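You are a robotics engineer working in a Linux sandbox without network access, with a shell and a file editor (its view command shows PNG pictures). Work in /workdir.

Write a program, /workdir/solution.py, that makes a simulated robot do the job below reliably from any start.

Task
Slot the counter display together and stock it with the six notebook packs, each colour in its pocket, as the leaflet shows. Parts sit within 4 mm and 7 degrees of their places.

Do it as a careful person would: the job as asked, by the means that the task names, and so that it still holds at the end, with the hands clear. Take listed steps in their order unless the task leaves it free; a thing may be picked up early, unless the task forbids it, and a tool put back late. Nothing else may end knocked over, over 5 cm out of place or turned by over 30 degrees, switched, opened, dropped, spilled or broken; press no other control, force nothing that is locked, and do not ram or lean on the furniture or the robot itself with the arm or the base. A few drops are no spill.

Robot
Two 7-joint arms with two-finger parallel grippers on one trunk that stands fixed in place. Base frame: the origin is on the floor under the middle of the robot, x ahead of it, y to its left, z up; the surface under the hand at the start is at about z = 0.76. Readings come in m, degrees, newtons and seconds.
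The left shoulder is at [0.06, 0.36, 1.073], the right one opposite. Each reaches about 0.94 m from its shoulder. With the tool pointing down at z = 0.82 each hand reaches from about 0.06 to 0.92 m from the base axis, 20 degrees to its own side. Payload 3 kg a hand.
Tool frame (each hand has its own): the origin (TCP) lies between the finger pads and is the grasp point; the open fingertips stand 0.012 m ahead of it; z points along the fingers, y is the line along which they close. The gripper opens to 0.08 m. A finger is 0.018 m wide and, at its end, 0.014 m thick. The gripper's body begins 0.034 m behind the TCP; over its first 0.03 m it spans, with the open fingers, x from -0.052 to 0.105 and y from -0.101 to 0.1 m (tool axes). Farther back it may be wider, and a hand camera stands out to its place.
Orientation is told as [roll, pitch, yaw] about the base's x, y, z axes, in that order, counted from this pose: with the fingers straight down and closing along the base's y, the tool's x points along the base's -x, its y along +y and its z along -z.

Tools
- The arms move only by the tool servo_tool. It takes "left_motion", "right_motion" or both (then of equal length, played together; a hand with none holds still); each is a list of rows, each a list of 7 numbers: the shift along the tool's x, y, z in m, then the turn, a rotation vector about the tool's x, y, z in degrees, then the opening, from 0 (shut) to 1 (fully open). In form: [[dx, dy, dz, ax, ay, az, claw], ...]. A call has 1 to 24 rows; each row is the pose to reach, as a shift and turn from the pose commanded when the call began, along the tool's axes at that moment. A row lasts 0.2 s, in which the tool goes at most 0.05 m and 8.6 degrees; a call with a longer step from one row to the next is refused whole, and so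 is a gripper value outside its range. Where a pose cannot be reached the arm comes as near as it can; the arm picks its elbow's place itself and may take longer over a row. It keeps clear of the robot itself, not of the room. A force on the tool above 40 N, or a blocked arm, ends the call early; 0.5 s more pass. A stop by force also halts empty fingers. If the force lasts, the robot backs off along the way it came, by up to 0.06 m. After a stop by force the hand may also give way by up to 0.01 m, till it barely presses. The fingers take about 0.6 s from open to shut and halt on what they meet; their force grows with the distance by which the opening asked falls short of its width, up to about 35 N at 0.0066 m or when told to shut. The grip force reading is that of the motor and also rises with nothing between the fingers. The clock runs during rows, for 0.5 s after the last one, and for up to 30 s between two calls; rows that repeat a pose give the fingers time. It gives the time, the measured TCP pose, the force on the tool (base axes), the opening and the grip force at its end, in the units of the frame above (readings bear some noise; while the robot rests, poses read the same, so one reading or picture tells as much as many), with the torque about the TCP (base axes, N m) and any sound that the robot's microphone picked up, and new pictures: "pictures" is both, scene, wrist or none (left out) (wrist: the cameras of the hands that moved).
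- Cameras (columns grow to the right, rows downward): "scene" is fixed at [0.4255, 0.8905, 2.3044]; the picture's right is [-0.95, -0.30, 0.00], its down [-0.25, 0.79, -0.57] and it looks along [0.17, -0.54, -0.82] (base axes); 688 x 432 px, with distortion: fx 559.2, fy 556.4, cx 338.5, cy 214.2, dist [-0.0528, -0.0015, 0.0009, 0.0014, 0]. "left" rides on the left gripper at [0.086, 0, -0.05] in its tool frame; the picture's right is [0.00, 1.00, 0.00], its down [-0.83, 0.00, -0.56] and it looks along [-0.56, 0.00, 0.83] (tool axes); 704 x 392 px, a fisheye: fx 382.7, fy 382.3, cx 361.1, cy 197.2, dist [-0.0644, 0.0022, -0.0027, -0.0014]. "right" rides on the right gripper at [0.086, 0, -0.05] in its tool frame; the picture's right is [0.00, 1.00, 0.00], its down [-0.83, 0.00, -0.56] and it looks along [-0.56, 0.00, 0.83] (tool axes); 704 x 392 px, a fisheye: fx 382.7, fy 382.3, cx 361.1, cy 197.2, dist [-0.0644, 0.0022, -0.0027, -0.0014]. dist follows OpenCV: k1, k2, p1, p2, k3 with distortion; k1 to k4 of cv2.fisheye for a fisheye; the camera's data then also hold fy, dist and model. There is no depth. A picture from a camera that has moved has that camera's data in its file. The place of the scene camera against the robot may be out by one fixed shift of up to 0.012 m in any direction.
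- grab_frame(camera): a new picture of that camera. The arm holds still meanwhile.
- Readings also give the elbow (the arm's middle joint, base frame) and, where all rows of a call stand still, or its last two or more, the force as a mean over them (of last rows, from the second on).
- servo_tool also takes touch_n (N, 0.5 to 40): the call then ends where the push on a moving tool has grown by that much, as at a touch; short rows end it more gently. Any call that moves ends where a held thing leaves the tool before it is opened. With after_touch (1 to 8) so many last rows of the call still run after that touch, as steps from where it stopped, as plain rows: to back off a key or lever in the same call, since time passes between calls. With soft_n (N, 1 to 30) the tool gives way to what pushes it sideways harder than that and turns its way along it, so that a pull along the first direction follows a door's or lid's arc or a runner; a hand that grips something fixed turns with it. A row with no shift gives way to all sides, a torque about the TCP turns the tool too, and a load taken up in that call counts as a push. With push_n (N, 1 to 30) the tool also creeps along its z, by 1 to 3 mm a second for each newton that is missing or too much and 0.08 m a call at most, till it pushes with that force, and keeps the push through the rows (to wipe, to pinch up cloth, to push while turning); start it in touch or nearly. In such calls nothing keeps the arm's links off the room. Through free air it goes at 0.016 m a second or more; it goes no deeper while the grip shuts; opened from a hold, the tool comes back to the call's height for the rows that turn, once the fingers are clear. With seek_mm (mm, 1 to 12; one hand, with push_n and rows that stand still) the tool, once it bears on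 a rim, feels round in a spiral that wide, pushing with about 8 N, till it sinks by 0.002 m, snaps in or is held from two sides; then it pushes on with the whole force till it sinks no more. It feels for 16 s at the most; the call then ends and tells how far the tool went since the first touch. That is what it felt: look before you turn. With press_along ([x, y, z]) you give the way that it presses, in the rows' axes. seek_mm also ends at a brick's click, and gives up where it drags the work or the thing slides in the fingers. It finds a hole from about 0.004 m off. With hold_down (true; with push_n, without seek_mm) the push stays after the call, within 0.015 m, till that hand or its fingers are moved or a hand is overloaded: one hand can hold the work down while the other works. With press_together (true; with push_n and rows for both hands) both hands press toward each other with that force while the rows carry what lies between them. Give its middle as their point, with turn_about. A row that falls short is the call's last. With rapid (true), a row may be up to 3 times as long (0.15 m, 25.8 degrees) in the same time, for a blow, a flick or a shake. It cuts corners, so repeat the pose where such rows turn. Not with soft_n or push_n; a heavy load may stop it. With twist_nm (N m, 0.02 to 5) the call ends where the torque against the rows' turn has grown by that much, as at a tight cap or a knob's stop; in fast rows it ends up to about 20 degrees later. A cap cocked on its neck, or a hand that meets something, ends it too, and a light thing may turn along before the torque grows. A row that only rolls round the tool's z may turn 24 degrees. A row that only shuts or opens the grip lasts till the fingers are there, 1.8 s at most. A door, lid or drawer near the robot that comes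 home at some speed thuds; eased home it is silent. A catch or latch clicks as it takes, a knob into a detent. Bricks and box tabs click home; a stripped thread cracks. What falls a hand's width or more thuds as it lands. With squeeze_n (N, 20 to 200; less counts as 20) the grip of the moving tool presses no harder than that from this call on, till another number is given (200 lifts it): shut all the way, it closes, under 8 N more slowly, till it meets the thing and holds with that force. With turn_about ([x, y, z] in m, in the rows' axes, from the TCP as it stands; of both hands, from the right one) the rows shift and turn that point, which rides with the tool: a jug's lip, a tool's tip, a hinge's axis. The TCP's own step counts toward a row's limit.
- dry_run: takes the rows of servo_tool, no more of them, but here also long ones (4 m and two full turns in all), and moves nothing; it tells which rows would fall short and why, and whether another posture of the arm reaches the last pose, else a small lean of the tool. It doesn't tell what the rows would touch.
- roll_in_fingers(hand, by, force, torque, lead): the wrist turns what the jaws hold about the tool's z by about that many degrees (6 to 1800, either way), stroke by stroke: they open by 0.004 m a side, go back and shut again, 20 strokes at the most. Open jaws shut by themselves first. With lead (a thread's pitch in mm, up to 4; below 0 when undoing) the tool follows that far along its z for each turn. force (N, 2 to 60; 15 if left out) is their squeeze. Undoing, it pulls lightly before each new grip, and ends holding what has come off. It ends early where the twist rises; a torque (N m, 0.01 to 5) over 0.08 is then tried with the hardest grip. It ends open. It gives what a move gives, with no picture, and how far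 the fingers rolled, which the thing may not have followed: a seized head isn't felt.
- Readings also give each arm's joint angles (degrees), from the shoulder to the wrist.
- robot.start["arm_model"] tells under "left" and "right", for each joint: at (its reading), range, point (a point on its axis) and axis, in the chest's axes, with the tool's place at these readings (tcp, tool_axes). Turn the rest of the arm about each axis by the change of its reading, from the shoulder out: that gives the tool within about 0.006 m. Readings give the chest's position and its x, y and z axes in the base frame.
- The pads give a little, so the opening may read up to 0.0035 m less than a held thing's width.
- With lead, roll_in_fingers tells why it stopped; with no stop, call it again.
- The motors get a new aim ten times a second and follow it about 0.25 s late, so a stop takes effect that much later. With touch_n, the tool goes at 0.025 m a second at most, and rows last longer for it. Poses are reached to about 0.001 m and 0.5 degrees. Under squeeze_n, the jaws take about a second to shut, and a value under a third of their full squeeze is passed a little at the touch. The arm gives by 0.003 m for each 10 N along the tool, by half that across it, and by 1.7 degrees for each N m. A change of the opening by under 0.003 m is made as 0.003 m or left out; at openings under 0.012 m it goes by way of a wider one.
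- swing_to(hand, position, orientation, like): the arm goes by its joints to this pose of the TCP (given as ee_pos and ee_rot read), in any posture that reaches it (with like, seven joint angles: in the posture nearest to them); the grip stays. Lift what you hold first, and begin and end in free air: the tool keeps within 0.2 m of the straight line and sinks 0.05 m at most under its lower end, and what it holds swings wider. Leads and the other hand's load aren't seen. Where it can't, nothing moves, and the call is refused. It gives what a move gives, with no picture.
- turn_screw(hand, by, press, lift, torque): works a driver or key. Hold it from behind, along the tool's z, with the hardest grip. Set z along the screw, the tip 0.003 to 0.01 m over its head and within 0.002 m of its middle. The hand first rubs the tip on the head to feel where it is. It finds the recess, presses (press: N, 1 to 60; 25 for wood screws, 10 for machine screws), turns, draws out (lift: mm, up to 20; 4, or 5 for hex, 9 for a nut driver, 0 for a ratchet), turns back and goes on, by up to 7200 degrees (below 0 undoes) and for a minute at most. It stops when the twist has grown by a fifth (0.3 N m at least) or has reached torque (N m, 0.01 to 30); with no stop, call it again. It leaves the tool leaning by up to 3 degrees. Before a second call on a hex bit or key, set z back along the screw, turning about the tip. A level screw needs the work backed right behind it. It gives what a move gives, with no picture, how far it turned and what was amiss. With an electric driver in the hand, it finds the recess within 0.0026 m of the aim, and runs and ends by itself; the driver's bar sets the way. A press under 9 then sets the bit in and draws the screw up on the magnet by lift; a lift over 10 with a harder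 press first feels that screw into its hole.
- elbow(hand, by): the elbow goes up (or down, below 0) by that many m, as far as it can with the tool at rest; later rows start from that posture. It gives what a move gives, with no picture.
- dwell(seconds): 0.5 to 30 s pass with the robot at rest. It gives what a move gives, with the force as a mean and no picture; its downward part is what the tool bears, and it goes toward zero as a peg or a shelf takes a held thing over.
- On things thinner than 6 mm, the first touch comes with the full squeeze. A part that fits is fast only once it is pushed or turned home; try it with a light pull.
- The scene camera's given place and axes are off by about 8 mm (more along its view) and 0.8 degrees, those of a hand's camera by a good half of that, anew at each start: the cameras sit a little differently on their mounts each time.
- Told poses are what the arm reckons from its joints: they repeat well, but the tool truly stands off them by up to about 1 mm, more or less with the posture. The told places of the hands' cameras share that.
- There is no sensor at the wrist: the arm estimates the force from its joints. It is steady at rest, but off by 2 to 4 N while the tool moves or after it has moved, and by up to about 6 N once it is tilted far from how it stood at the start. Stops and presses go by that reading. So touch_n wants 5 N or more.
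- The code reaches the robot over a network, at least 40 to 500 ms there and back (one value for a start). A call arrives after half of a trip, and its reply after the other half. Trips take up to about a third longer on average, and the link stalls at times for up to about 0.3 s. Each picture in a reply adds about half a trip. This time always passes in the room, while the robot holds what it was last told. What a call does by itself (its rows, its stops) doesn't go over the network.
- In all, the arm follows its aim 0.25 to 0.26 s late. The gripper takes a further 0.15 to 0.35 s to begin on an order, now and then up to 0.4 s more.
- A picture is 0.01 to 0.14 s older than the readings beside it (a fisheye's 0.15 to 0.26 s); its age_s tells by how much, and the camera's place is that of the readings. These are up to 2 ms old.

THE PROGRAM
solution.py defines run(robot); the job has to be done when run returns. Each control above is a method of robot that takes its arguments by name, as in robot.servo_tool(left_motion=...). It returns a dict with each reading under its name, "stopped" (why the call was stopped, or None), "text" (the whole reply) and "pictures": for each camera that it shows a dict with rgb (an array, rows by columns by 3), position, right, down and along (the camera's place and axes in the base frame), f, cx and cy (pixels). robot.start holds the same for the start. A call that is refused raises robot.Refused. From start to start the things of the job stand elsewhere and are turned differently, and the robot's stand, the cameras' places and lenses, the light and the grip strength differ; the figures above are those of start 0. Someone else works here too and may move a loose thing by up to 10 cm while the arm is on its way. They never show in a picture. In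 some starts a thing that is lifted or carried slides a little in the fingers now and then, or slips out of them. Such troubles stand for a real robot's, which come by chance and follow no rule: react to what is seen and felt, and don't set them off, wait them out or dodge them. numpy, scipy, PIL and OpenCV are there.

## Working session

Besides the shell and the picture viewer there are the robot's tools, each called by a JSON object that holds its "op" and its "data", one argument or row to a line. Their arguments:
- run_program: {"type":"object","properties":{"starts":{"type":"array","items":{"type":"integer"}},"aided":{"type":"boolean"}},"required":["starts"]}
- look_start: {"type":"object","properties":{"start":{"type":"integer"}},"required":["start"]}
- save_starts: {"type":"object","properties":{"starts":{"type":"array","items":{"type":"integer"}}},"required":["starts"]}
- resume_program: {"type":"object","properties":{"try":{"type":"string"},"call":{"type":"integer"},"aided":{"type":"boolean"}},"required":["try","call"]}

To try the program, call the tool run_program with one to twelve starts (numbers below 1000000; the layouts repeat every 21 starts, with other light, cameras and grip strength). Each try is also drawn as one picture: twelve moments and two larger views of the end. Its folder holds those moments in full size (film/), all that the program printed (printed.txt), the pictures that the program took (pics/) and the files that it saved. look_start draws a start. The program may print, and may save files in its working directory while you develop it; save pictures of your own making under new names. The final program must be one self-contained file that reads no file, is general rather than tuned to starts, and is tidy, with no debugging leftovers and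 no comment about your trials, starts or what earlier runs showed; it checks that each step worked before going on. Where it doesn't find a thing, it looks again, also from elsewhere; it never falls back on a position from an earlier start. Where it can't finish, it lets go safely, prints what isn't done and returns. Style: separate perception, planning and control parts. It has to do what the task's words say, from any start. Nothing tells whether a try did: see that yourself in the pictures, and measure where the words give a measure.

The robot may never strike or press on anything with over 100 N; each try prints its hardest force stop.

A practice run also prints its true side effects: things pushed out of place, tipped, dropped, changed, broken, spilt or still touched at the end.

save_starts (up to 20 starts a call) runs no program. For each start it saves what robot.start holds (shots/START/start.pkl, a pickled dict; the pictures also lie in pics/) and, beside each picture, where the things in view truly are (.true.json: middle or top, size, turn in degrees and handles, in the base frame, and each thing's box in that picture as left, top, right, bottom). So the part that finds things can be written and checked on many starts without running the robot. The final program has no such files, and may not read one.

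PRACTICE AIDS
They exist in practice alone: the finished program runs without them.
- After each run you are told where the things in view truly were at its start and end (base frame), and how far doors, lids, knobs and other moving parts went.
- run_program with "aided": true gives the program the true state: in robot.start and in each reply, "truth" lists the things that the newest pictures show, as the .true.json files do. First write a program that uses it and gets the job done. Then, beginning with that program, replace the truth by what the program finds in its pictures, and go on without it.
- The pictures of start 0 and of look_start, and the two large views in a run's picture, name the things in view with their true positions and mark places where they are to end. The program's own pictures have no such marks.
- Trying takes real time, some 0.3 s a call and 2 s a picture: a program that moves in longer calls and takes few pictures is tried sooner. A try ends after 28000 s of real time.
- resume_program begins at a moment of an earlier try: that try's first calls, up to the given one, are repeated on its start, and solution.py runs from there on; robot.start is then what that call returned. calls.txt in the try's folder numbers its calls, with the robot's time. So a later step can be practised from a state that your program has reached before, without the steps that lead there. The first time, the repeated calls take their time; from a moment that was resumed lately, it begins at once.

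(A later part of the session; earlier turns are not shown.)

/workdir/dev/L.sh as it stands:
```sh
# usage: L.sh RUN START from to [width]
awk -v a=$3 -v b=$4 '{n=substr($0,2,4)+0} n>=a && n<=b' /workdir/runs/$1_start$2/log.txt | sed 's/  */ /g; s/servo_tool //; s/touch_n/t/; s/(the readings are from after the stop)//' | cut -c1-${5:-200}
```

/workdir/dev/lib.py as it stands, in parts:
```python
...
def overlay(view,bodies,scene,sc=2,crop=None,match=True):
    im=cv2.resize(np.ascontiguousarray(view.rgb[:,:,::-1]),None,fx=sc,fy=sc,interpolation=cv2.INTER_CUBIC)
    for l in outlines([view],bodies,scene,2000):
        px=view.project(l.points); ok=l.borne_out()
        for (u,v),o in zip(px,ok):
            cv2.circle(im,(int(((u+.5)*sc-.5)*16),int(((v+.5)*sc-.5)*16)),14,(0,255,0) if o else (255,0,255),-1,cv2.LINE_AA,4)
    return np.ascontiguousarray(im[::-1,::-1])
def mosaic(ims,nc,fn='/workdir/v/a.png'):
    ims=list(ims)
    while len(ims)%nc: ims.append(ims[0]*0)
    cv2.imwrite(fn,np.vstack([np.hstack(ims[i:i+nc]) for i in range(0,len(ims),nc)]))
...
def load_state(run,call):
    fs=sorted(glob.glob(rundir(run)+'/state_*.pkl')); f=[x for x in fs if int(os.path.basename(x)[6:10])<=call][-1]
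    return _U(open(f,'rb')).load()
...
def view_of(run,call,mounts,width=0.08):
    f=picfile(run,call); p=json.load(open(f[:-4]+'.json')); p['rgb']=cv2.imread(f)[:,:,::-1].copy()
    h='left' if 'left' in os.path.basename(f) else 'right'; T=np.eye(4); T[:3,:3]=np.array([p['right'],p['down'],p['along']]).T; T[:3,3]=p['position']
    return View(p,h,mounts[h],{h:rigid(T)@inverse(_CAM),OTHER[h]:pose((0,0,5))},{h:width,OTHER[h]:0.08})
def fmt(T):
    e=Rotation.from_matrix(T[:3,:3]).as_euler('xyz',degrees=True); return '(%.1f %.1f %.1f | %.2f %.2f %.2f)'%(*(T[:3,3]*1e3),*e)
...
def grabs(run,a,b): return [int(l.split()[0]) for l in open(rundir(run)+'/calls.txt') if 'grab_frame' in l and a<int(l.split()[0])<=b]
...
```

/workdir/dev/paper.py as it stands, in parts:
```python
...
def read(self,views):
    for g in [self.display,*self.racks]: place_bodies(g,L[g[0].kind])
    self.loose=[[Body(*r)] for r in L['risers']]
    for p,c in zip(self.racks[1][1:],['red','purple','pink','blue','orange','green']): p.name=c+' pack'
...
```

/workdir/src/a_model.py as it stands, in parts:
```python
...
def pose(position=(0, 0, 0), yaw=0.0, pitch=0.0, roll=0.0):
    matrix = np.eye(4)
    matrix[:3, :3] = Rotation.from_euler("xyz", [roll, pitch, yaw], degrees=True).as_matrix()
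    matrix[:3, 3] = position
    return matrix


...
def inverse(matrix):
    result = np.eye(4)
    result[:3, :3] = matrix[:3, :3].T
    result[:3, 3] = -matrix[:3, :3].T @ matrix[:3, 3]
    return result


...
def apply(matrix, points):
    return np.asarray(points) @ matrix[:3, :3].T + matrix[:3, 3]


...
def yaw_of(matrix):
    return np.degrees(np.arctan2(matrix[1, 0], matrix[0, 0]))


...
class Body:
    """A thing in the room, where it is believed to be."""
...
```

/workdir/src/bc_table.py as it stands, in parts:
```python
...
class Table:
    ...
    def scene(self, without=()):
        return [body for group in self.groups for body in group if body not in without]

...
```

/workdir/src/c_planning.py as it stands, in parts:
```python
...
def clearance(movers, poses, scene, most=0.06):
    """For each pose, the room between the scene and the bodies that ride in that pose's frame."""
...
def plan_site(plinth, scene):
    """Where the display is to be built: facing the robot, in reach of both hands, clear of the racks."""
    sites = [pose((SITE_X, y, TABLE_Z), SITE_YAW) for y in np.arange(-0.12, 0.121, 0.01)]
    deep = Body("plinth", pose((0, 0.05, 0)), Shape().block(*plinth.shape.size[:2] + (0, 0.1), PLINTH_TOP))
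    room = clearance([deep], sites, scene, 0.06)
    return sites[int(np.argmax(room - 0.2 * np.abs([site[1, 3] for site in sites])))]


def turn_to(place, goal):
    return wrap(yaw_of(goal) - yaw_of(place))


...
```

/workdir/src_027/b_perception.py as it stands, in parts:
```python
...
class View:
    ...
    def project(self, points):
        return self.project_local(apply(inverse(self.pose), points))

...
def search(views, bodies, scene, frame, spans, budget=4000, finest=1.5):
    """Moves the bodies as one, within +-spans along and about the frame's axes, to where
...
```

View /workdir/v/a.png

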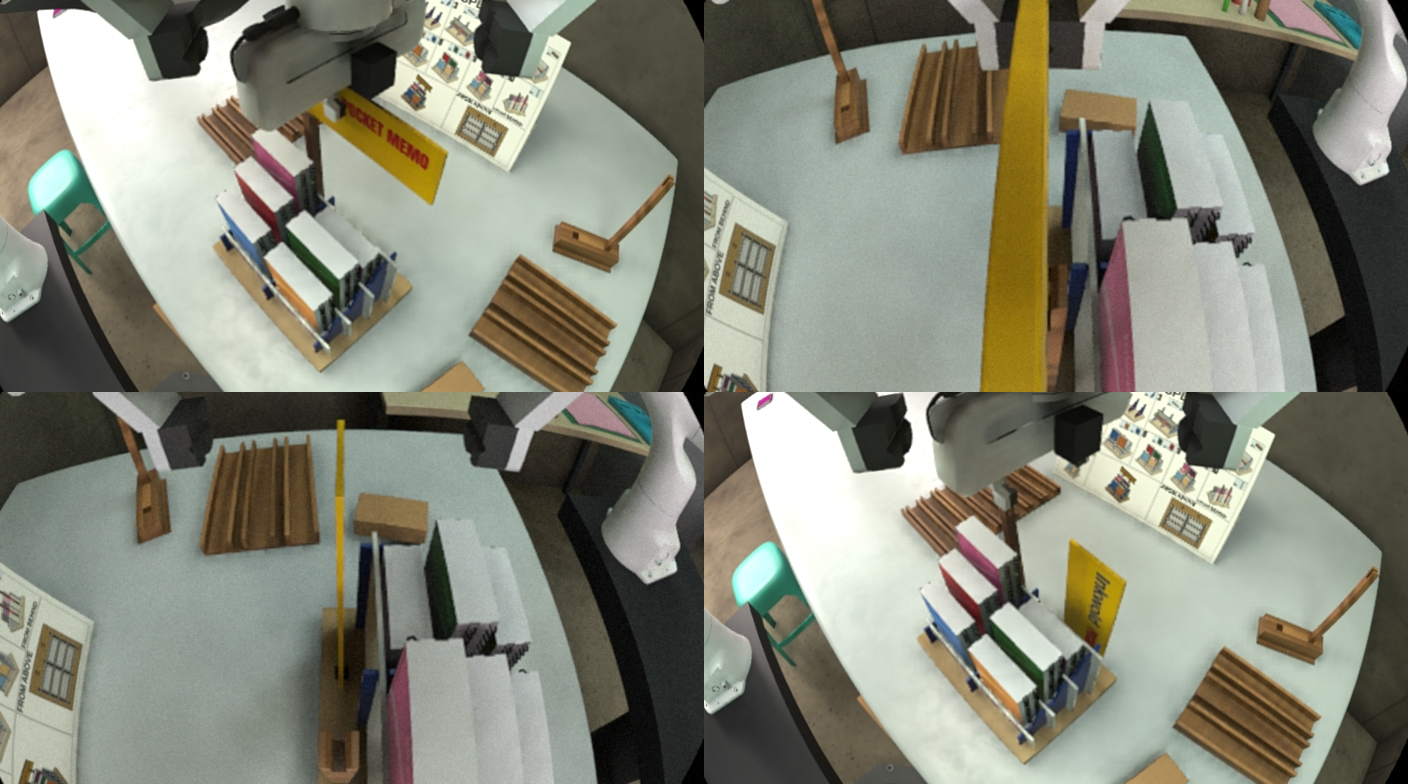

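```bash
cd /workdir; bash dev/L.sh 028 29 715 832 220; cat > dev/h1.py <<'E'
exec(open('/workdir/dev/lib.py').read())
run='028_start29'; job=load_state(run,801); t=job.table
print(grabs(run,795,830))
for b in t.display: print(b.name, fmt(inverse(t.display[0].pose)@b.pose))
print(fmt(t.display[0].pose))
E
python dev/h1.py
```

```text
[ 715 1358.7] . {'t': 8} r [ 0.605 -0.0851 0.9821] F[1.4, 0.0, -2.1] w0.0294
[ 716 1360.5] . {'t': 8} r [ 0.6054 -0.0852 0.9768] F[2.3, 0.6, -2.5] w0.0294
[ 716 1360.5] lower 60.0 left 0.0
[ 716 1360.5] inserted, height 8.0 drop 8.0
[ 722 1367.4] part purple pack True (-0.41 0.82 0.22 | 0.01 -0.02 -0.29) sup 0.77
[ 722 1367.4] ===== fit post
[ 724 1372.8] confirm post stand True (1.96 -0.19 -0.00 | 0.00 0.00 -0.51) sup 0.80
[ 724 1372.8] part post True (-0.16 -0.03 0.00 | 0.01 -0.00 -0.02) sup 0.46
[ 727 1381.3] . {'t': 8.0} r [ 0.9284 -0.3349 0.9914] F[0.8, 0.2, 0.2] w0.025
[ 729 1383.8] close_on post right (-7.0 0.0 227.5 | 0.00 30.00 -180.00) tool (928.5 -334.7 991.5 | -0.06 30.00 178.43) True w 0.0134
[ 729 1383.8] lift post right
[ 735 1393.9] held True moved (-0.75 -0.36 -0.11 | 0.06 0.00 -0.01) disp (0.06 0.15 0.11 | 0.06 -0.02 -0.00) rel (-57.7 71.3 75.9 | 7.97 8.27 90.33) sup 0.80 0.79
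[ 737 1400.4] . {'t': 8} r [ 0.684 -0.0132 1.0206] F[-0.3, -0.7, 0.1] w0.0134
[ 739 1400.4] held True moved (0.33 -0.22 0.01 | 0.02 -0.08 -0.00) disp (0.07 0.11 0.08 | 0.06 -0.03 0.03) rel (-58.7 71.9 36.4 | 8.12 7.98 90.63) sup 0.90 0.81
[ 744 1410.1] . {'t': 6} STOP row 12 (right hand): touch r [ 0.6844 -0.0145 1.0104] F[2.7, -0.9, 0.5] w0.0134
[ 744 1410.1] lower 14.2 left 4.2
[ 746 1413.8] . {'t': 6} r [ 0.6897 -0.0207 1.007 ] F[1.9, 1.5, 1.1] w0.0134
[ 746 1413.8] lower 3.1 left 0.6
[ 748 1420.2] . {'t': 8.0} r [0.659 0.0194 0.9955] F[1.7, 0.8, 4.3] w0.0134
[ 748 1420.2] lower 16.5 left 3.6
[ 748 1420.2] inserted, height 0.1 drop 0.0
[ 753 1425.9] part post True (3.39 -0.25 0.16 | -0.13 -0.63 -0.04) sup 0.42
[ 753 1425.9] ===== fit post
[ 755 1430.8] part post True (-0.00 -0.04 0.00 | -0.01 0.00 0.06) sup 0.55
[ 758 1439.2] . {'t': 8.0} r [ 0.9304 -0.2535 0.9923] F[1.2, -1.2, 0.2] w0.0253
[ 760 1441.8] close_on post right (-7.0 0.0 227.5 | 0.00 30.00 -180.00) tool (930.6 -253.8 991.5 | 0.07 30.00 178.75) True w 0.0134
[ 760 1441.8] lift post right
[ 765 1447.7] confirm plinth True (-0.72 -0.75 0.00 | 0.00 -0.00 -0.04) sup 0.69
[ 765 1447.7] held True moved (0.30 0.16 -0.11 | 0.09 -0.35 -0.00) disp (0.11 -0.02 0.02 | -0.02 -0.06 -0.01) rel (52.5 72.4 75.4 | 8.12 7.64 90.65) sup 0.83 0.21
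[ 767 1454.3] . {'t': 8} r [ 0.6684 -0.1224 1.0202] F[1.9, -0.6, -1.2] w0.0134
[ 769 1454.3] held True moved (0.56 0.35 0.03 | 0.06 -0.10 -0.00) disp (0.05 -0.05 0.23 | -0.09 -0.04 -0.04) rel (51.8 73.0 35.8 | 8.06 7.46 90.63) sup 0.91 0.43
[ 773 1458.4] held True moved (-0.59 0.30 -0.03 | 0.01 0.12 0.00) disp (0.03 0.03 0.55 | -0.12 -0.04 -0.05) rel (52.1 71.2 35.6 | 7.98 8.25 90.63) sup 0.87 0.42
[ 778 1468.4] . {'t': 6} r [ 0.6716 -0.123 1.0103] F[1.7, -0.8, 5.2] w0.0134
[ 778 1468.4] lower 13.3 left 3.9
[ 780 1472.2] . {'t': 6} r [ 0.6759 -0.1295 1.009 ] F[2.6, -0.2, 5.9] w0.0134
[ 780 1472.2] lower 2.9 left 2.7
[ 783 1474.1] held True moved (-5.84 1.69 -0.20 | 0.37 1.25 -0.01) disp (-0.02 0.07 -0.10 | 0.00 -0.03 -0.03) rel (57.3 74.8 71.6 | 8.42 9.21 90.82) sup 0.76 0.37
[ 785 1480.2] . {'t': 8} r [ 0.6689 -0.1231 1.0196] F[1.2, -0.6, -0.5] w0.0134
[ 787 1480.2] held True moved (0.78 1.26 0.06 | 0.34 -0.11 -0.00) disp (0.03 0.00 0.07 | -0.01 -0.01 -0.02) rel (52.1 71.8 36.0 | 8.18 7.90 90.43) sup 0.87 0.46
[ 791 1489.2] . {'t': 6} STOP row 13 (right hand): touch r [ 0.6677 -0.1226 1.0111] F[1.6, 0.1, -0.3] w0.0134
[ 791 1489.2] lower 14.1 left 5.6
[ 793 1493.1] . {'t': 6} r [ 0.6734 -0.1295 1.0063] F[1.7, 2.9, -0.4] w0.0134
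[ 793 1493.1] lower 3.9 left -0.8
[ 795 1499.8] . {'t': 8.0} STOP row 14 (right hand): touch r [ 0.6452 -0.0901 0.9959] F[2.6, -1.5, 0.4] w0.0134
[ 795 1499.8] lower 15.0 left 3.1
[ 795 1499.8] inserted, height -0.4 drop 0.0
[ 800 1505.1] part post True (-0.30 -0.07 -0.20 | 0.05 0.03 -0.03) sup 0.71
[ 800 1505.1] ===== fit header
[ 802 1509.3] part header True (-0.00 0.00 0.00 | 0.00 -0.00 0.00) sup 0.94
[ 805 1518.0] . {'t': 8.0} l [0.6664 0.3058 0.8127] F[-1.1, -0.8, 0.0] w0.0154
[ 807 1520.5] close_on header left (0.0 0.0 47.0 | 0.00 0.00 0.00) tool (666.3 305.8 813.0 | -0.41 -0.00 -85.32) True w 0.0038
[ 807 1520.5] lift header left
[ 815 1540.0] confirm plinth True (0.00 1.70 -0.00 | -0.00 -0.00 -0.12) sup 0.74
[ 815 1540.0] held True moved (1.57 0.22 -17.54 | 0.03 -1.26 -0.02) disp (-0.20 0.06 -0.11 | 0.01 0.03 0.01) rel (0.7 73.7 291.9 | -0.18 -1.59 0.06) sup 0.85 0.75
[ 817 1546.0] . {'t': 8} l [ 0.6595 -0.0361 1.093 ] F[-0.8, -0.7, -1.6] w0.0038
[ 819 1546.0] held True moved (-0.83 0.48 -0.22 | 0.07 0.78 -0.02) disp (0.07 -0.07 -0.15 | -0.01 0.01 0.02) rel (-1.1 75.0 268.4 | -0.11 0.61 0.05) sup 0.88 0.76
[ 824 1557.6] . {'t': 8} STOP row 19 (left hand): touch l [ 0.6595 -0.0365 1.0643] F[-1.3, -0.1, 0.1] w0.0038
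[ 824 1557.6] lower 33.7 left 4.7
[ 824 1557.6] inserted, height 1.2 drop 0.0
[ 826 1560.9] . {} heard: thud l [ 0.6591 -0.0364 1.1217] F[-1.0, -0.4, -0.2] w0.015
[ 829 1562.7] part header False (-3.00 -2.16 0.01 | -0.06 0.17 -0.50) sup 0.19
[ 829 1562.7] SLIP/LOST header (657.4 -33.3 998.5 | -0.06 0.17 -98.62)
[ 830 1562.7] Trouble: the header does not sit in its place
[ 830 1562.7] RECOVER
[799, 800, 802, 814, 815, 818, 819, 828, 829, 830]
plinth (0.0 0.0 0.0 | 0.00 0.00 0.00)
panel (-110.0 -10.8 7.8 | 0.09 -0.00 90.16)
panel (-0.4 -10.4 8.0 | 0.28 -0.03 90.20)
panel (110.2 -10.3 7.9 | 0.08 -0.03 90.25)
price board (0.9 -67.1 25.8 | -0.08 0.06 0.13)
low board (-0.1 -29.7 25.7 | -0.32 0.11 0.01)
high board (-0.1 8.8 25.7 | -0.16 0.29 0.12)
tall board (-0.2 46.8 25.7 | 0.18 0.09 0.10)
low riser (-56.6 -10.1 26.2 | 0.12 0.05 0.33)
low riser (56.6 -10.9 26.1 | -0.01 -0.01 0.67)
tall riser (-52.1 28.0 26.1 | 0.59 -0.14 -179.90)
tall riser (55.9 27.5 26.1 | -0.23 0.04 0.04)
blue pack (-53.6 -47.5 26.0 | 0.23 -0.51 -0.22)
orange pack (56.4 -47.4 25.7 | -0.13 -0.25 0.36)
red pack (-52.4 -9.7 56.2 | 0.19 -0.81 -0.21)
green pack (55.0 -10.6 56.2 | -0.01 0.01 0.18)
pink pack (-55.4 27.3 86.1 | -0.03 -0.19 -0.06)
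purple pack (54.6 28.1 86.2 | 0.01 -0.02 -0.29)
post (-54.8 77.9 8.2 | -0.13 -0.63 89.96)
post (55.1 74.2 7.8 | 0.05 0.03 89.97)
(583.8 -26.5 760.0 | 0.00 0.00 -97.97)
```

```bash
cd /workdir; cat > dev/h1.py <<'E'
exec(open('/workdir/dev/lib.py').read())
run='028_start29'; job=load_state(run,801); t=job.table
posts=[b for b in t.display if b.kind=='post']
ims=[]
for c in (752,753,799,800,814,818,828,829):
    v=view_of(run,c,t.mounts)
    px=v.project(np.array([apply(p.pose,(0,0,0.24)) for p in posts])).mean(0)
    im=overlay(v,posts,t.scene(),sc=3)[::-1,::-1]
    x,y=(px*3).astype(int); x=int(np.clip(x,240,im.shape[1]-240)); y=int(np.clip(y,240,im.shape[0]-240))
    im=np.ascontiguousarray(im[y-240:y+240,x-240:x+240][::-1,::-1]); cv2.putText(im,f'{c} {v.hand}',(5,20),0,0.7,(0,0,255),2); ims.append(im)
mosaic(ims,4)
E
python dev/h1.py
```

```text
(no output)
```

View /workdir/v/a.png

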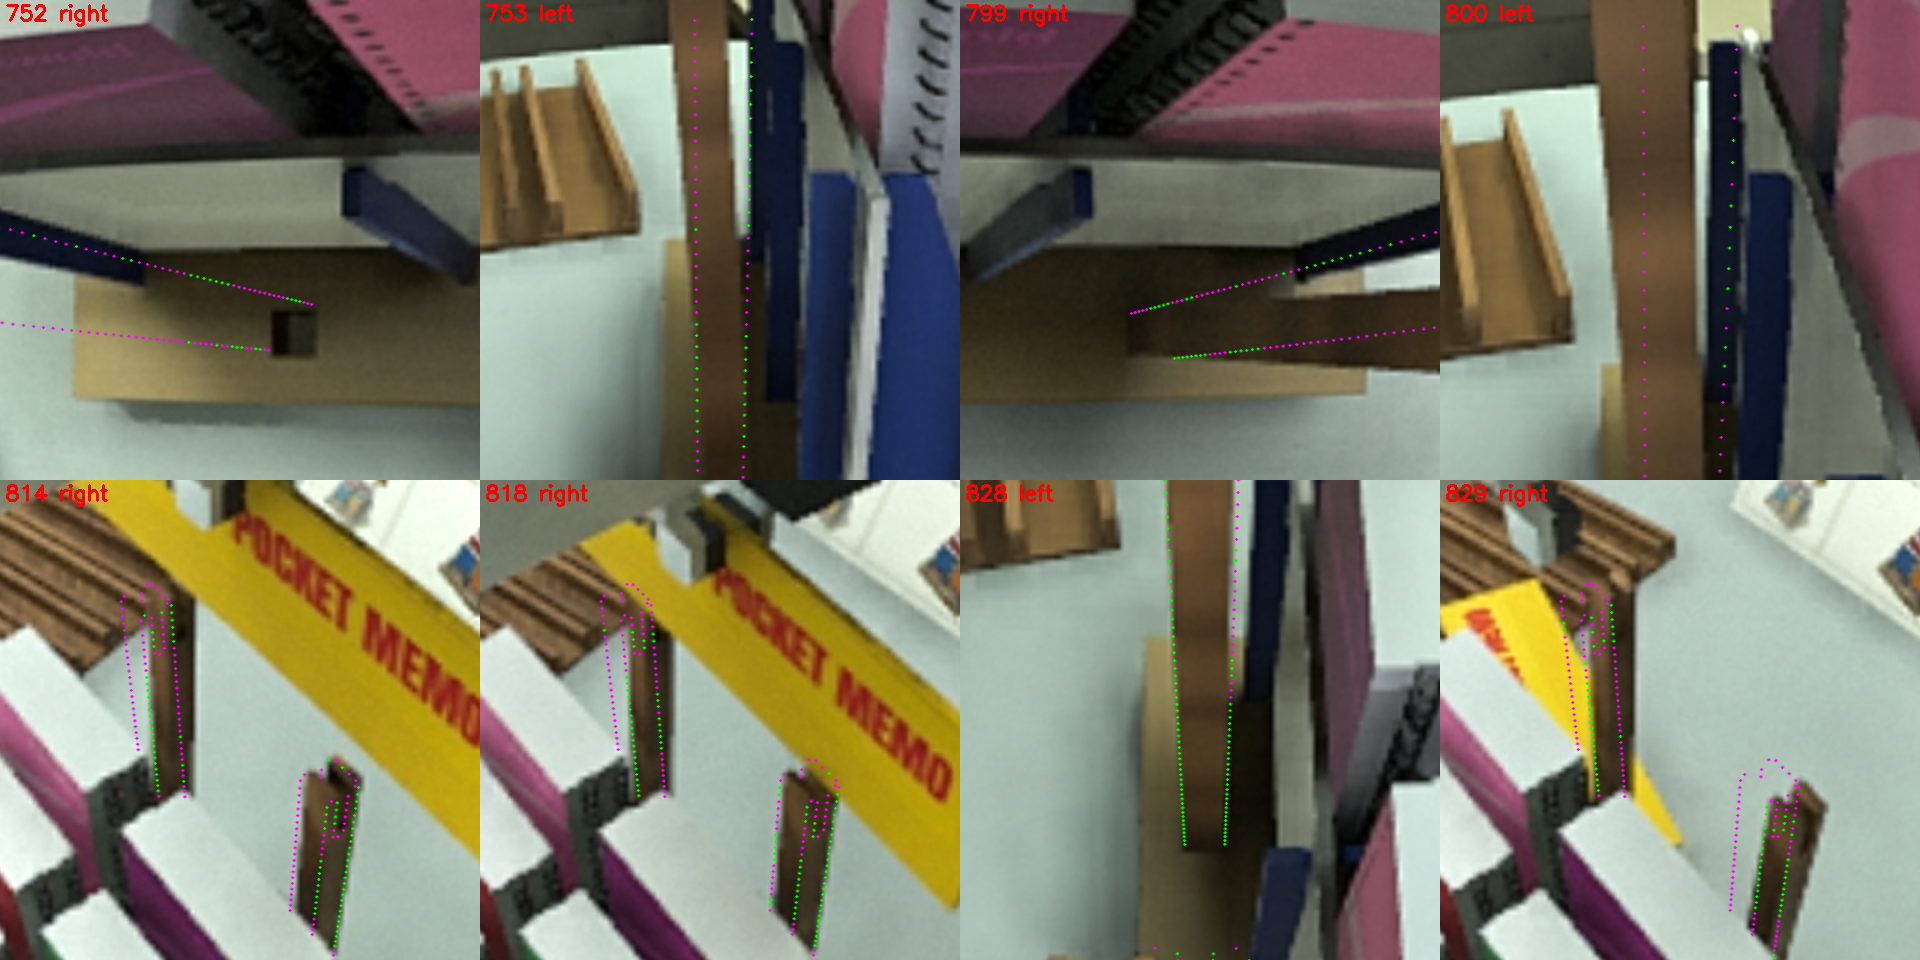

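```bash
cd /workdir; cat > dev/s2.py <<'E'
import glob,re,os
for d in sorted(glob.glob('/workdir/runs/02[5-8]_*'),key=lambda d:int(d.split('start')[1])):
    ev=[];cur='';first=False;n=0
    for l in open(d+'/log.txt'):
        m=re.search(r'close_on (.*?) (left|right) .*True',l)
        if m: cur=m.group(1); first=True; n+=1
        m=re.search(r'(held|offered) True moved \((\S+) (\S+) (\S+) \| \S+ (\S+)',l)
        if m and (abs(float(m.group(4)))>5 or abs(float(m.group(2)))>6): ev.append(f"{cur}:{m.group(2)},{m.group(4)},{m.group(5)}°"+('' if first else '*'))
        if m: first=False
        if 'lost what' in l: ev.append('DROP '+cur)
    print(os.path.basename(d),n,ev)
E
python dev/s2.py
```

```text
026_start0 0 []
025_start0 16 ['panel:1.56,-14.01,0.39°']
025_start1 8 []
026_start2 5 []
026_start3 0 []
025_start3 14 []
026_start4 0 []
025_start4 14 []
026_start5 0 []
026_start6 0 []
026_start7 16 ['panel:6.38,-17.01,-2.29°']
025_start8 10 ['price board:6.42,4.98,-3.93°*', 'price board:-0.65,15.73,-7.27°*', 'price board:2.70,7.19,-5.56°*']
026_start9 0 []
025_start9 10 []
026_start10 11 ['panel:11.37,-23.59,-4.69°']
026_start11 23 []
026_start13 0 []
026_start14 0 []
027_start15 27 []
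027_start16 24 []
027_start18 24 ['post:-9.77,0.08,1.54°']
027_start19 24 ['high board:-6.23,0.08,-0.48°', 'tall riser:13.98,3.57,-17.63°*']
027_start20 29 ['tall board:-6.22,-0.08,-0.48°', 'post:10.29,-0.10,-2.12°']
028_start21 21 ['DROP panel', 'DROP red pack', 'green pack:15.60,2.07,-6.29°', 'green pack:-1.58,7.53,1.37°*']
027_start22 26 []
028_start23 14 ['tall board:0.90,10.27,0.29°', 'tall board:-2.20,-8.41,0.86°*', 'tall board:-21.29,8.37,5.10°*', 'tall board:18.95,-11.95,-6.68°', 'tall board:-1.99,5.62,0.09°*', 'tall board:-0.27,-5.20,-0.57°*']
028_start24 27 ['DROP tall riser']
028_start25 31 ['low board:-18.46,-0.46,0.63°', 'high board:-17.21,2.38,0.66°', 'post:6.73,-0.14,-1.73°*']
028_start26 26 ['panel:-10.51,6.85,4.33°*', 'post:-6.01,0.37,1.24°']
028_start27 14 []
027_start28 23 []
028_start29 30 ['low board:-6.31,-5.10,4.50°', 'header:1.57,-17.54,-1.26°']
028_start30 27 ['DROP low riser', 'DROP price board', 'header:-9.14,7.58,11.71°*', 'header:10.12,0.94,-11.19°*']
027_start33 26 ['panel:-6.32,2.80,0.27°', 'price board:6.38,0.86,0.10°']
```

```bash
cd /workdir; cat > dev/h2.py <<'E'
exec(open('/workdir/dev/lib.py').read())
LAY=pickle.load(open('/workdir/dev/layouts.pkl','rb'))
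for s,L in LAY.items():
    p=Body('plinth',L['plinth']); racks=[Body(k,L[k]) for k in ('board rack','pack rack','post stand') if k in L]
    site=plan_site(p,racks)
    print(s,fmt(p.pose),'site y %.2f'%site[1,3],'turn %.0f'%turn_to(p.pose,site),'room',[int(1e3*clearance([Body('plinth',np.eye(4))],p.pose,[r],0.3)[0]) for r in racks],'racks',[(round(r.pose[0,3],2),round(r.pose[1,3],2),round(yaw_of(r.pose))) for r in racks[:2]])
E
python dev/h2.py; bash dev/L.sh 028 26 20 215 170 | grep -v "lower" | head -70
```

```text
0 (747.0 -62.0 760.0 | 0.00 0.00 136.00) site y -0.03 turn 134 room [63, 18, 82] racks [(np.float64(0.76), np.float64(0.26), -90), (np.float64(0.75), np.float64(-0.37), -85)]
1 (770.0 -82.0 760.0 | 0.00 0.00 -88.00) site y -0.05 turn -2 room [72, 21, 122] racks [(np.float64(0.76), np.float64(0.24), -98), (np.float64(0.74), np.float64(-0.37), -84)]
2 (783.0 -77.0 760.0 | 0.00 0.00 85.00) site y -0.04 turn -175 room [93, 49, 83] racks [(np.float64(0.74), np.float64(0.26), -96), (np.float64(0.71), np.float64(-0.39), -91)]
3 (769.0 -138.0 760.0 | 0.00 0.00 -85.00) site y -0.05 turn -5 room [142, 51, 108] racks [(np.float64(0.76), np.float64(0.25), -92), (np.float64(0.74), np.float64(-0.45), -85)]
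4 (751.0 49.0 760.0 | 0.00 0.00 -89.00) site y 0.05 turn -1 room [45, 44, 154] racks [(np.float64(0.76), np.float64(0.33), -88), (np.float64(0.73), np.float64(-0.26), -95)]
5 (760.0 -41.0 760.0 | 0.00 0.00 -2.00) site y -0.00 turn -88 room [151, 59, 121] racks [(np.float64(0.77), np.float64(0.33), -81), (np.float64(0.74), np.float64(-0.32), -93)]
6 (771.0 -84.0 760.0 | 0.00 0.00 -117.00) site y -0.07 turn 27 room [56, 45, 115] racks [(np.float64(0.76), np.float64(0.24), -84), (np.float64(0.75), np.float64(-0.42), -85)]
7 (759.0 -48.0 760.0 | 0.00 0.00 -78.00) site y -0.04 turn -12 room [57, 100, 207] racks [(np.float64(0.73), np.float64(0.26), -90), (np.float64(0.76), np.float64(-0.42), -89)]
8 (764.0 -4.0 760.0 | 0.00 0.00 -87.00) site y -0.00 turn -3 room [77, 86, 86] racks [(np.float64(0.77), np.float64(0.31), -85), (np.float64(0.75), np.float64(-0.35), -88)]
9 (766.0 -52.0 760.0 | 0.00 0.00 -78.00) site y -0.04 turn -12 room [56, 53, 217] racks [(np.float64(0.76), np.float64(0.26), -91), (np.float64(0.73), np.float64(-0.4), -109)]
10 (780.0 68.0 760.0 | 0.00 0.00 -76.00) site y 0.07 turn -14 room [74, 44, 166] racks [(np.float64(0.76), np.float64(0.39), -88), (np.float64(0.74), np.float64(-0.27), -105)]
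11 (808.0 -111.0 760.0 | 0.00 0.00 93.00) site y -0.08 turn 177 room [89, 31, 51] racks [(np.float64(0.76), np.float64(0.22), -92), (np.float64(0.73), np.float64(-0.41), -91)]
12 (788.0 36.0 760.0 | 0.00 0.00 -100.00) site y 0.03 turn 10 room [81, 62, 95] racks [(np.float64(0.77), np.float64(0.37), -86), (np.float64(0.74), np.float64(-0.3), -91)]
13 (747.0 31.0 760.0 | 0.00 0.00 -91.00) site y 0.04 turn 1 room [115, 45, 139] racks [(np.float64(0.73), np.float64(0.39), -87), (np.float64(0.71), np.float64(-0.29), -81)]
14 (796.0 44.0 760.0 | 0.00 0.00 -77.00) site y 0.06 turn -13 room [63, 19, 115] racks [(np.float64(0.75), np.float64(0.36), -89), (np.float64(0.72), np.float64(-0.25), -92)]
15 (740.0 -65.0 760.0 | 0.00 0.00 -88.00) site y -0.06 turn -2 room [73, 83, 66] racks [(np.float64(0.76), np.float64(0.26), -82), (np.float64(0.72), np.float64(-0.42), -100)]
16 (771.0 -140.0 760.0 | 0.00 0.00 -96.00) site y -0.05 turn 6 room [148, 34, 71] racks [(np.float64(0.77), np.float64(0.25), -95), (np.float64(0.71), np.float64(-0.44), -84)]
17 (749.0 58.0 760.0 | 0.00 0.00 -31.00) site y 0.05 turn -59 room [54, 54, 138] racks [(np.float64(0.76), np.float64(0.36), -90), (np.float64(0.74), np.float64(-0.27), -92)]
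18 (807.0 66.0 760.0 | 0.00 0.00 -91.00) site y 0.03 turn 1 room [75, 89, 164] racks [(np.float64(0.73), np.float64(0.4), -101), (np.float64(0.74), np.float64(-0.29), -87)]
19 (777.0 -108.0 760.0 | 0.00 0.00 -89.00) site y -0.08 turn -1 room [78, 76, 100] racks [(np.float64(0.77), np.float64(0.22), -96), (np.float64(0.75), np.float64(-0.45), -84)]
[ 21 64.4] close_on tall riser left (0.0 0.0 32.0 | 0.00 0.00 0.00) tool (513.3 31.0 792.0 | 0.00 -0.00 4.61) True w 0.0296
[ 21 64.4] lift tall riser left
[ 22 66.1] put_down tall riser (515.0 311.4 760.0 | 0.00 0.00 0.00)
[ 24 74.4] . {'t': 8.0} STOP row 20 (left hand): touch l [0.5152 0.3112 0.7928] F[-0.9, 0.2, 1.0] w0.0296
[ 29 81.8] confirm low riser True (1.35 0.33 0.00 | -0.00 -0.00 -0.03) sup 0.84
[ 32 89.2] . {'t': 8.0} l [0.4214 0.1974 0.778 ] F[-1.0, -0.4, 1.6] w0.0407
[ 34 92.0] close_on low riser left (0.0 0.0 18.0 | 0.00 0.00 0.00) tool (421.6 196.9 778.0 | -0.00 -0.00 13.52) True w 0.0296
[ 34 92.0] lift low riser left
[ 35 93.7] put_down low riser (390.0 261.4 760.0 | 0.00 0.00 90.00)
[ 37 101.6] . {'t': 8.0} STOP row 20 (left hand): touch l [0.3904 0.2621 0.778 ] F[0.8, -0.5, 1.1] w0.0296
[ 39 104.7] nudge low riser (592.6 -220.7 760.0 | -0.00 0.00 64.09)
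[ 39 104.7] drag low riser right 11 (592.6 -220.7 802.0 | 0.00 0.00 0.00) (566.3 -274.7 802.0 | 0.00 0.00 0.00)
[ 44 116.9] confirm low riser True (1.08 -0.62 0.00 | 0.00 -0.00 -0.14) sup 0.87
[ 46 121.0] . {'t': 6} STOP row 8 (right hand): touch r [ 0.5933 -0.2214 0.8025] F[-0.2, 0.8, -0.4] w0.0
[ 49 126.3] confirm low riser True (15.13 0.49 0.00 | 0.00 0.00 0.13) sup 0.90
[ 49 126.3] dragged to (574.1 -258.9 760.0 | -0.00 0.00 64.08)
[ 49 126.3] drag plinth right 20 (641.0 -19.1 798.0 | 0.00 0.00 90.00) (412.6 20.2 798.0 | 0.00 0.00 90.00)
[ 52 132.0] confirm plinth True (1.71 0.75 0.00 | 0.00 -0.00 0.01) sup 0.96
[ 54 136.4] . {'t': 6} STOP row 10 (right hand): touch r [ 0.6409 -0.0188 0.7984] F[-1.1, 0.8, -0.5] w0.0
[ 58 145.1] confirm plinth True (4.78 1.19 0.00 | -0.00 0.00 -0.00) sup 0.97
[ 58 145.1] dragged to (543.1 0.3 760.0 | -0.00 0.00 -1.90)
[ 58 145.1] turn
[ 61 159.8] unwind right [-140.4, 63.9, 120.5, 144.2, -50.9, 84.9, 9.1] -> [8.3, -36.4, -38.3, 147.8, -24.1, 64.2, -13.1] 5.9s
[ 67 171.7] confirm plinth True (0.55 -3.64 0.00 | 0.00 0.00 -0.17) sup 0.79
[ 68 175.5] . {'t': 10} l [0.5476 0.1224 0.7868] F[0.0, 1.0, 0.1] w0.0 r [ 0.5395 -0.1122 0.7865] F[0.1, 0.0, 0.9] w0.0
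[ 69 177.2] . {'push_n': 12, 'press_together': True} STOP row 5 (left hand): the arm was blocked (forearm on the other arm); the commanded pose is now the measured one l 
[ 70 178.5] . {'push_n': 12, 'press_together': True} STOP row 4 (right hand): the arm was blocked (forearm on the other arm); the commanded pose is now the measured one l
[ 74 181.2] confirm plinth False (0.00 0.00 0.00 | 0.00 0.00 0.00) sup 0.05
[ 78 192.7] find_again plinth True (12.41 11.15 0.00 | 0.00 0.00 55.70)
[ 78 192.7] turned to (546.1 -4.5 760.0 | 0.00 0.00 -1.99)
[ 78 192.7] turn
[ 85 207.2] confirm plinth True (-2.24 -1.53 -0.00 | -0.00 0.00 -0.03) sup 0.72
[ 86 211.0] . {'t': 10} l [0.5504 0.1077 0.7862] F[-1.0, -0.6, 0.3] w0.0 r [ 0.5413 -0.1261 0.7864] F[-1.1, 2.1, -0.2] w0.0
[ 87 212.5] . {'push_n': 12, 'press_together': True} STOP row 4 (right hand): the arm was blocked (forearm on the other arm); the commanded pose is now the measured one l
[ 88 213.9] . {'push_n': 12, 'press_together': True} STOP row 3 (right hand): the arm was blocked (forearm on the other arm); the commanded pose is now the measured one l
[ 92 216.6] confirm plinth False (0.00 0.00 0.00 | 0.00 0.00 0.00) sup 0.04
[ 96 226.4] find_again plinth True (5.66 14.00 -0.00 | -0.00 0.00 55.86)
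[ 96 226.4] turned to (544.9 2.7 760.0 | -0.00 0.00 -1.87)
[ 96 226.4] turn
[ 102 243.9] confirm plinth True (-1.23 -5.40 0.00 | 0.00 -0.00 -0.19) sup 0.75
[ 102 243.9] turned to (543.5 -2.7 760.0 | -0.00 -0.00 -2.06)
[ 102 243.9] turn
[ 108 258.9] confirm plinth True (-1.25 -0.82 -0.00 | -0.00 -0.00 0.19) sup 0.60
[ 109 262.7] . {'t': 10} l [0.5478 0.1097 0.786 ] F[0.1, -0.4, 1.7] w0.0 r [ 0.5392 -0.1246 0.786 ] F[-1.3, 0.1, 0.1] w0.0
[ 110 264.4] . {'push_n': 12, 'press_together': True} STOP row 5 (right hand): the arm was blocked (forearm on the other arm); the commanded pose is now the measured one 
[ 111 265.8] . {'push_n': 12, 'press_together': True} STOP row 4 (right hand): the arm was blocked (forearm on the other arm); the commanded pose is now the measured one 
[ 115 268.5] confirm plinth False (0.00 0.00 0.00 | 0.00 0.00 0.00) sup 0.04
[ 120 280.7] find_again plinth True (13.05 10.27 0.00 | 0.00 0.00 55.67)
[ 120 280.7] turned to (545.6 -5.6 760.0 | 0.00 -0.00 -2.09)
[ 120 280.7] turn
[ 128 296.7] confirm plinth True (-1.61 6.32 -0.00 | 0.00 0.00 0.14) sup 0.64
[ 128 296.7] turned to (544.3 0.8 760.0 | 0.00 0.00 -1.95)
[ 128 296.7] turn
[ 136 314.1] confirm plinth True (-0.35 -5.71 0.00 | -0.00 -0.00 -0.20) sup 0.77
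[ 136 314.1] turned to (543.7 -4.9 760.0 | 0.00 0.00 -2.14)
[ 136 314.1] turn
[ 143 333.0] . {'t': 10} l [0.5479 0.1074 0.7864] F[-1.3, 0.1, 0.9] w0.0 r [ 0.5396 -0.1262 0.7865] F[-1.3, 0.5, 0.1] w0.0
[ 144 334.6] . {'push_n': 12, 'press_together': True} STOP row 5 (right hand): the arm was blocked (forearm on the other arm); the commanded pose is now the measured one 
[ 145 335.9] . {'push_n': 12, 'press_together': True} STOP row 3 (right hand): the arm was blocked (forearm on the other arm); the commanded pose is now the measured one 
[ 149 338.7] confirm plinth False (0.00 0.00 0.00 | 0.00 0.00 0.00) sup 0.05
[ 153 348.5] find_again plinth True (8.74 9.98 0.00 | 0.00 -0.00 55.81)
[ 153 348.5] turned to (543.1 -2.1 760.0 | -0.00 -0.00 -1.98)
[ 153 348.5] turn
[ 155 359.7] unwind right [102.4, 37.5, -139.2, 147.7, 26.0, 64.9, -54.8] -> [8.5, -36.6, -38.7, 147.9, -24.3, 64.3, -13.4] 4.5s
[ 161 372.8] confirm plinth True (0.48 -3.00 -0.00 | -0.00 -0.00 -0.20) sup 0.66
[ 162 376.6] . {'t': 10} l [0.5467 0.1107 0.7857] F[-1.9, 0.8, 1.6] w0.0 r [ 0.5387 -0.1236 0.7856] F[0.0, -0.4, 0.6] w0.0
[ 163 379.4] . {'push_n': 12, 'press_together': True} l [0.5461 0.1006 0.7859] F[-4.4, 10.7, 3.4] w0.0 r [ 0.5391 -0.1143 0.7861] F[-2.3, -13.9, 2.9] w0.0
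[ 164 384.2] . {'push_n': 12, 'press_together': True} l [0.6192 0.0531 0.7841] F[10.8, 8.0, -3.7] w0.0 r [ 0.4325 -0.0564 0.7832] F[-10.5, -9.0, -5.3] w0.0
[ 168 386.9] confirm plinth True (3.41 -2.00 0.00 | 0.00 0.00 0.95) sup 0.67
[ 168 386.9] turned to (530.1 -3.9 760.0 | 0.00 0.00 -56.77)
```

```bash
cd /workdir; bash dev/L.sh 028 23 395 500 200 | head -60
```

```text
[ 397 877.2] held True moved (0.40 0.34 0.05 | -0.10 -0.44 -0.03) disp (0.16 -0.02 0.16 | 0.03 -0.09 -0.05) rel (0.7 -29.3 105.6 | -0.13 -0.36 -0.02) sup 0.91 0.85
[ 402 889.2] . {'t': 8} l [0.4911 0.0049 0.8873] F[-0.5, -0.9, -0.9] w0.0034
[ 403 893.6] . {'t': 8} STOP row 17 (left hand): touch l [0.4909 0.0046 0.8603] F[0.5, -0.1, -0.1] w0.0034
[ 403 893.6] lower 83.3 left 3.8
[ 403 893.6] inserted, height 0.3 drop 0.0
[ 408 898.8] part low board True (-0.18 -0.16 0.17 | -0.13 0.27 0.01) sup 0.95
[ 408 898.8] ===== fit high board
[ 411 905.4] part high board True (-0.11 -0.19 0.00 | -0.07 -0.00 -0.04) sup 0.88
[ 414 915.0] . {'t': 8.0} l [0.6448 0.3367 0.843 ] F[-0.3, -1.1, 0.7] w0.0155
[ 416 917.8] close_on high board left (-68.0 0.0 77.0 | 0.00 0.00 0.00) tool (644.7 336.7 842.8 | -4.35 -0.00 -95.71) True w 0.004
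[ 416 917.8] lift high board left
[ 421 924.8] held True moved (-0.30 -0.09 1.20 | -0.02 -0.34 0.02) disp (0.17 0.08 -0.11 | 0.12 -0.11 0.02) rel (1.5 8.1 177.9 | -0.04 -0.43 -0.15) sup 0.03 0.79
[ 423 930.9] . {'t': 8} l [0.5292 0.0093 0.9721] F[-0.1, -0.7, 0.9] w0.004
[ 425 930.9] held True moved (0.47 0.72 -1.14 | -0.07 0.30 -0.05) disp (0.08 0.03 0.02 | 0.04 -0.06 -0.02) rel (0.7 8.9 134.7 | -0.01 0.42 -0.07) sup 0.60 0.81
[ 430 942.8] . {'t': 8} l [0.5289 0.0095 0.9153] F[-0.2, -0.2, -0.2] w0.004
[ 431 948.1] . {'t': 8} l [0.5286 0.0104 0.8645] F[-1.1, 0.1, -0.1] w0.004
[ 432 950.0] . {'t': 8} STOP row 4 (left hand): touch l [0.5292 0.0101 0.8632] F[-0.9, -0.9, 0.3] w0.004
[ 432 950.0] lower 113.2 left 3.8
[ 432 950.0] inserted, height 0.3 drop 0.0
[ 437 955.6] part high board True (0.11 -0.51 0.43 | -0.19 0.32 -0.14) sup 0.86
[ 437 955.6] ===== fit tall board
[ 440 962.1] confirm board rack True (-0.21 1.51 -0.00 | -0.00 -0.00 -0.19) sup 0.78
[ 440 962.1] part tall board True (0.02 -0.83 0.00 | -0.40 -0.00 0.01) sup 0.86
[ 443 971.1] . {'t': 8.0} l [0.8038 0.2877 0.8727] F[-0.5, -1.4, 0.8] w0.015
[ 445 973.7] close_on tall board left (-35.0 0.0 107.0 | 0.00 0.00 0.00) tool (803.9 287.5 872.8 | -4.30 0.01 -95.69) True w 0.0037
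[ 445 973.7] lift tall board left
[ 450 982.7] confirm plinth False (0.00 0.00 0.00 | 0.00 0.00 0.00) sup 0.38
[ 452 986.1] find_again plinth True (0.48 1.35 -0.00 | 0.00 0.00 -0.48)
[ 452 986.1] held True moved (0.90 -0.16 10.27 | 0.02 0.29 -0.02) disp (0.68 -1.06 1.87 | -0.28 -0.00 0.50) rel (0.4 45.6 214.2 | -0.00 0.39 0.06) sup 0.23 0.75
[ 454 992.7] . {'t': 8} STOP row 12 (left hand): touch l [ 0.5748 -0.0167 1.0435] F[0.4, -1.2, -6.8] w0.0046
[ 457 994.2] confirm plinth False (0.00 0.00 0.00 | 0.00 0.00 0.00) sup 0.37
[ 459 996.9] find_again plinth True (-0.74 -0.37 -0.00 | 0.00 0.00 -0.11)
[ 459 996.9] held True moved (1.33 -0.03 -0.85 | 0.01 0.55 0.01) disp (-1.40 2.47 -1.47 | 0.26 0.08 0.25) rel (4.0 45.5 205.9 | -0.37 0.15 -0.05) sup 0.13 0.87
[ 461 1002.6] . {'t': 8} STOP row 8 (left hand): touch l [ 0.573 -0.0126 1.049 ] F[-2.1, -1.1, -3.7] w0.0043
[ 464 1004.0] confirm plinth True (1.71 -2.33 -0.38 | 0.03 -0.08 0.02) sup 0.48
[ 464 1004.0] held True moved (-0.47 -0.07 0.31 | -0.01 -0.07 -0.01) disp (0.26 -0.48 -0.37 | 0.11 0.03 0.12) rel (-3.2 49.0 206.5 | -0.11 0.33 -0.20) sup 0.27 0.70
[ 466 1008.9] . {'t': 8} STOP row 5 (left hand): touch l [ 0.5703 -0.0159 1.0572] F[-2.2, -0.9, -0.4] w0.0037
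[ 469 1010.1] confirm plinth False (0.00 0.00 0.00 | 0.00 0.00 0.00) sup 0.40
[ 471 1012.9] find_again plinth True (0.18 -0.22 0.37 | -0.11 -0.03 -0.15)
[ 471 1012.9] held True moved (-2.20 0.22 -8.41 | 0.03 0.86 -0.01) disp (0.53 -1.04 2.13 | -0.76 0.05 -0.20) rel (-2.8 42.5 195.4 | -0.30 0.46 0.23) sup 0.48 0.86
[ 474 1023.0] . {'t': 8} l [ 0.5749 -0.0167 1.0314] F[0.4, -0.9, -0.6] w0.004
[ 476 1023.0] confirm plinth True (-0.93 2.76 -2.10 | 0.76 -0.05 0.19) sup 0.47
[ 476 1023.0] held True moved (-0.43 -0.11 1.07 | -0.04 -0.29 0.01) disp (0.35 0.03 0.54 | -0.09 0.10 -0.10) rel (1.2 48.7 167.5 | 0.55 -0.57 -0.11) sup 0.32 0.73
[ 483 1031.0] held True moved (1.01 0.02 1.01 | 0.02 1.54 -0.02) disp (1.48 -0.35 -0.52 | -0.12 -0.05 -0.17) rel (-1.3 47.6 168.1 | 0.34 1.52 0.00) sup 0.27 0.91
[ 486 1036.6] Trouble: the tall board has slid in the fingers
[ 486 1036.6] RECOVER
[ 488 1039.4] ===== fit tall board
[ 488 1039.4] HANDOVER from left
[ 493 1050.7] offered True moved (-21.29 0.46 8.37 | 0.38 5.10 0.09) sup 0.76 0.00
[ 496 1054.2] offered True moved (3.37 0.34 0.27 | 0.47 -0.73 0.35) sup 0.81 0.00
[ 499 1063.7] . {'t': 8.0} r [ 0.6794 -0.0495 1.0476] F[1.2, -2.8, 0.5] w0.015
```

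```bash
cd /workdir; grep -n "def drag" -A16 src_027/e_job.py | head -40; for d in runs/027_* runs/028_*; do echo "# $d: $(awk '/===== calibrate/{exit} /drag plinth/{printf "[%s→%s]", $7,$15; } /dragged to/{printf " =%s", $(NF-6)} /passed its limit/{printf " STOP"} / turn$/{printf " T"}' <(sed 's/\[ */[/; s/(//g' $d/log.txt) | cut -c1-230)"; done; bash dev/L.sh 028 29 845 848 330
```

```text
291:    def drag(self, group, hand, tools, newtons):
292-        """Draws a thing over the table with shut fingertips on its top."""
293-        arms = self.arms
294-        if self.hover({hand: tools[0]}, group):
295-            arms.straight(hand, raised(tools[0], 0.006))
296-            if self.lower(hand, 0.012, 6) > 0.001:
297-                start = arms.tool(hand)
298-                path = [pose(tool[:3, 3] - tools[0][:3, 3]) @ arms.aim[hand] for tool in tools]
299-                arms.follow({hand: path[:1] * 2 + path}, push_n=newtons)
300-                arms.aim[hand] = arms.tool(hand)
301-                move_bodies(group, pose((arms.tool(hand) - start)[:3, 3] * (1, 1, 0)))
302-            self.rise_and_see([hand], group)
303-
304-    def nudge(self, part):
305-        """Draws a part to where it can be gripped. Tells whether there was a way to."""
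306-        plan = plan_nudge(part, self.table.scene())
307-        if plan is not None:
--
379:    def drag_plinth(self):
380-        display = self.table.display
381-        plan = plan_drag(display[0], self.site, self.table.scene(without=display))
382-        if plan is None:
383-            raise Trouble("no hand gets at the plinth")
384-        self.drag(display, *plan, 15)
385-
386-    def turn_plinth(self):
387-        arms, display = self.arms, self.table.display
388-        plan = plan_turn(display[0], self.site, self.table.scene(without=display))
389-        if plan is None:
390-            plan = plan_turn(display[0], self.site, self.table.racked)
391-            if plan is None:
392-                raise Trouble("there is no room to turn the plinth")
393-            hands = [body for grip in plan[0].values() for place in plan[1] for body in hand_bodies(place @ grip, 0)]
394-            self.clear_away(swept_by(display[0], self.site) + hands)
395-        grips, places = plan
# runs/027_start15: [658.0→-86.5] =545.2[465.7→-64.2] =535.7
# runs/027_start16: [694.1→-47.1] =539.9 T
# runs/027_start18:  =558.8[723.7→19.2] =810.3[730.5→18.9] =535.3
# runs/027_start19: [697.0→-97.7] =545.6[467.3→-119.9] =544.9[466.2→-115.1] =540.1
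# runs/027_start20: [654.8→-57.6] =780.5[659.3→-59.4] =775.7[654.6→-57.2] =781.1[659.9→-59.6] =533.4 T T
# runs/027_start22: [691.6→-52.3] STOP =768.2[688.5→-52.3] =569.7[490.4→-51.0] =559.0[481.5→-35.8] STOP =549.1 T[464.0→1.8] =537.6
# runs/027_start28: [673.7→-64.3] =760.5[679.8→-63.0] =564.0[484.0→-66.7] =553.3 T[468.6→-45.0] =543.1[464.7→-8.7] =536.4
# runs/027_start33: [714.4→27.0] =789.0[707.6→26.2] =540.8 T T
# runs/028_start21: [624.8→-43.9] =546.0 T T T T T
# runs/028_start23: [702.6→-54.5] =738.8[659.5→-53.0] =654.8[575.4→-51.3] =637.3[558.4→-45.6] =584.3[506.8→-37.7] =567.7[493.7→-28.5] =554.2[486.6→-17.6] =546.3 T T
# runs/028_start24: [684.5→-47.0] =563.5[480.1→-24.3] =576.2[494.1→-41.1] =590.3[508.9→-49.0] =564.2[482.9→-38.2] =575.2[494.4→-47.4] =567.4[486.9→-45.1] =564.8[485.5→-35.5] =559.4[480.7→-36.4] STOP =558.2[479.6→-35.3] =558.0[479.5→-34.1] =558.0[479.
# runs/028_start25: [666.7→23.9] =750.1[670.7→21.2] =716.6[637.9→18.1] =732.7[654.0→18.4] =723.3[645.2→15.0] STOP =719.7[641.5→15.6] =716.9[638.8→14.6] =653.2[574.5→17.6] =563.4[481.9→23.8] =573.1[492.4→21.5] =587.2[508.1→16.8] =598.0[519.2→15.7] =56
# runs/028_start26:  =574.1[641.0→20.2] =543.1 T T T T T T T T T T STOP T T STOP T T
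# runs/028_start27: [678.1→-106.2] =545.6 T T
# runs/028_start29: [683.4→-25.6] =630.4[551.0→-24.2] =562.6[482.9→-21.3] =599.9[520.3→-18.4] =612.4[532.9→-17.2] =567.9[488.0→-20.8] =579.7[500.1→-18.6] =595.3[515.8→-17.0] =559.1
# runs/028_start30: [683.1→-62.6] =636.9[556.8→-51.4] =562.5[491.5→-12.5] =567.6[496.1→-14.9] =580.1[507.2→-21.5] =593.9[519.9→-26.1] =551.3[499.8→16.5] =546.2[493.4→14.1] STOP =546.2[493.1→13.3] =546.0[493.0→13.6] STOP =545.7[493.0→14.2] =545.4[492.
[ 846 1604.2] confirm header True (3.30 -0.21 -1.51 | 0.10 0.18 0.05) sup 0.94
[ 847 1606.3] . {} STOP row 4 (left hand): the arm was blocked (forearm on something outside); the commanded pose is now the measured one l [0.7447 0.1542 0.8317] F[0.8, -1.2, -1.2] w0.0797
[ 847 1606.3] Trouble: the left hand was stopped in row 4 (left hand): the arm was blocked (forearm on something outside); the commanded pose is now the measured one
[ 847 1606.3] TRAVEL FAIL left (741.8 156.8 857.2 | -2.26 -0.77 -110.78) -> (736.7 153.9 808.7 | -2.14 -0.77 -111.01) at (744.7 154.2 831.7 | -0.80 -1.00 -110.30) q [30.6, 46.1, -18.3, 83.6, 16.6, 55.3, -103.2] -> [29.8, 48.2, -16.9, 84.0, 17.3, 51.2, -103.2] wrist 0.630 tw -50 bend 49 roll 1 other (379.9 -570.0 1059.5 | -0.20 0
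[ 847 1606.3] RECOVER
```

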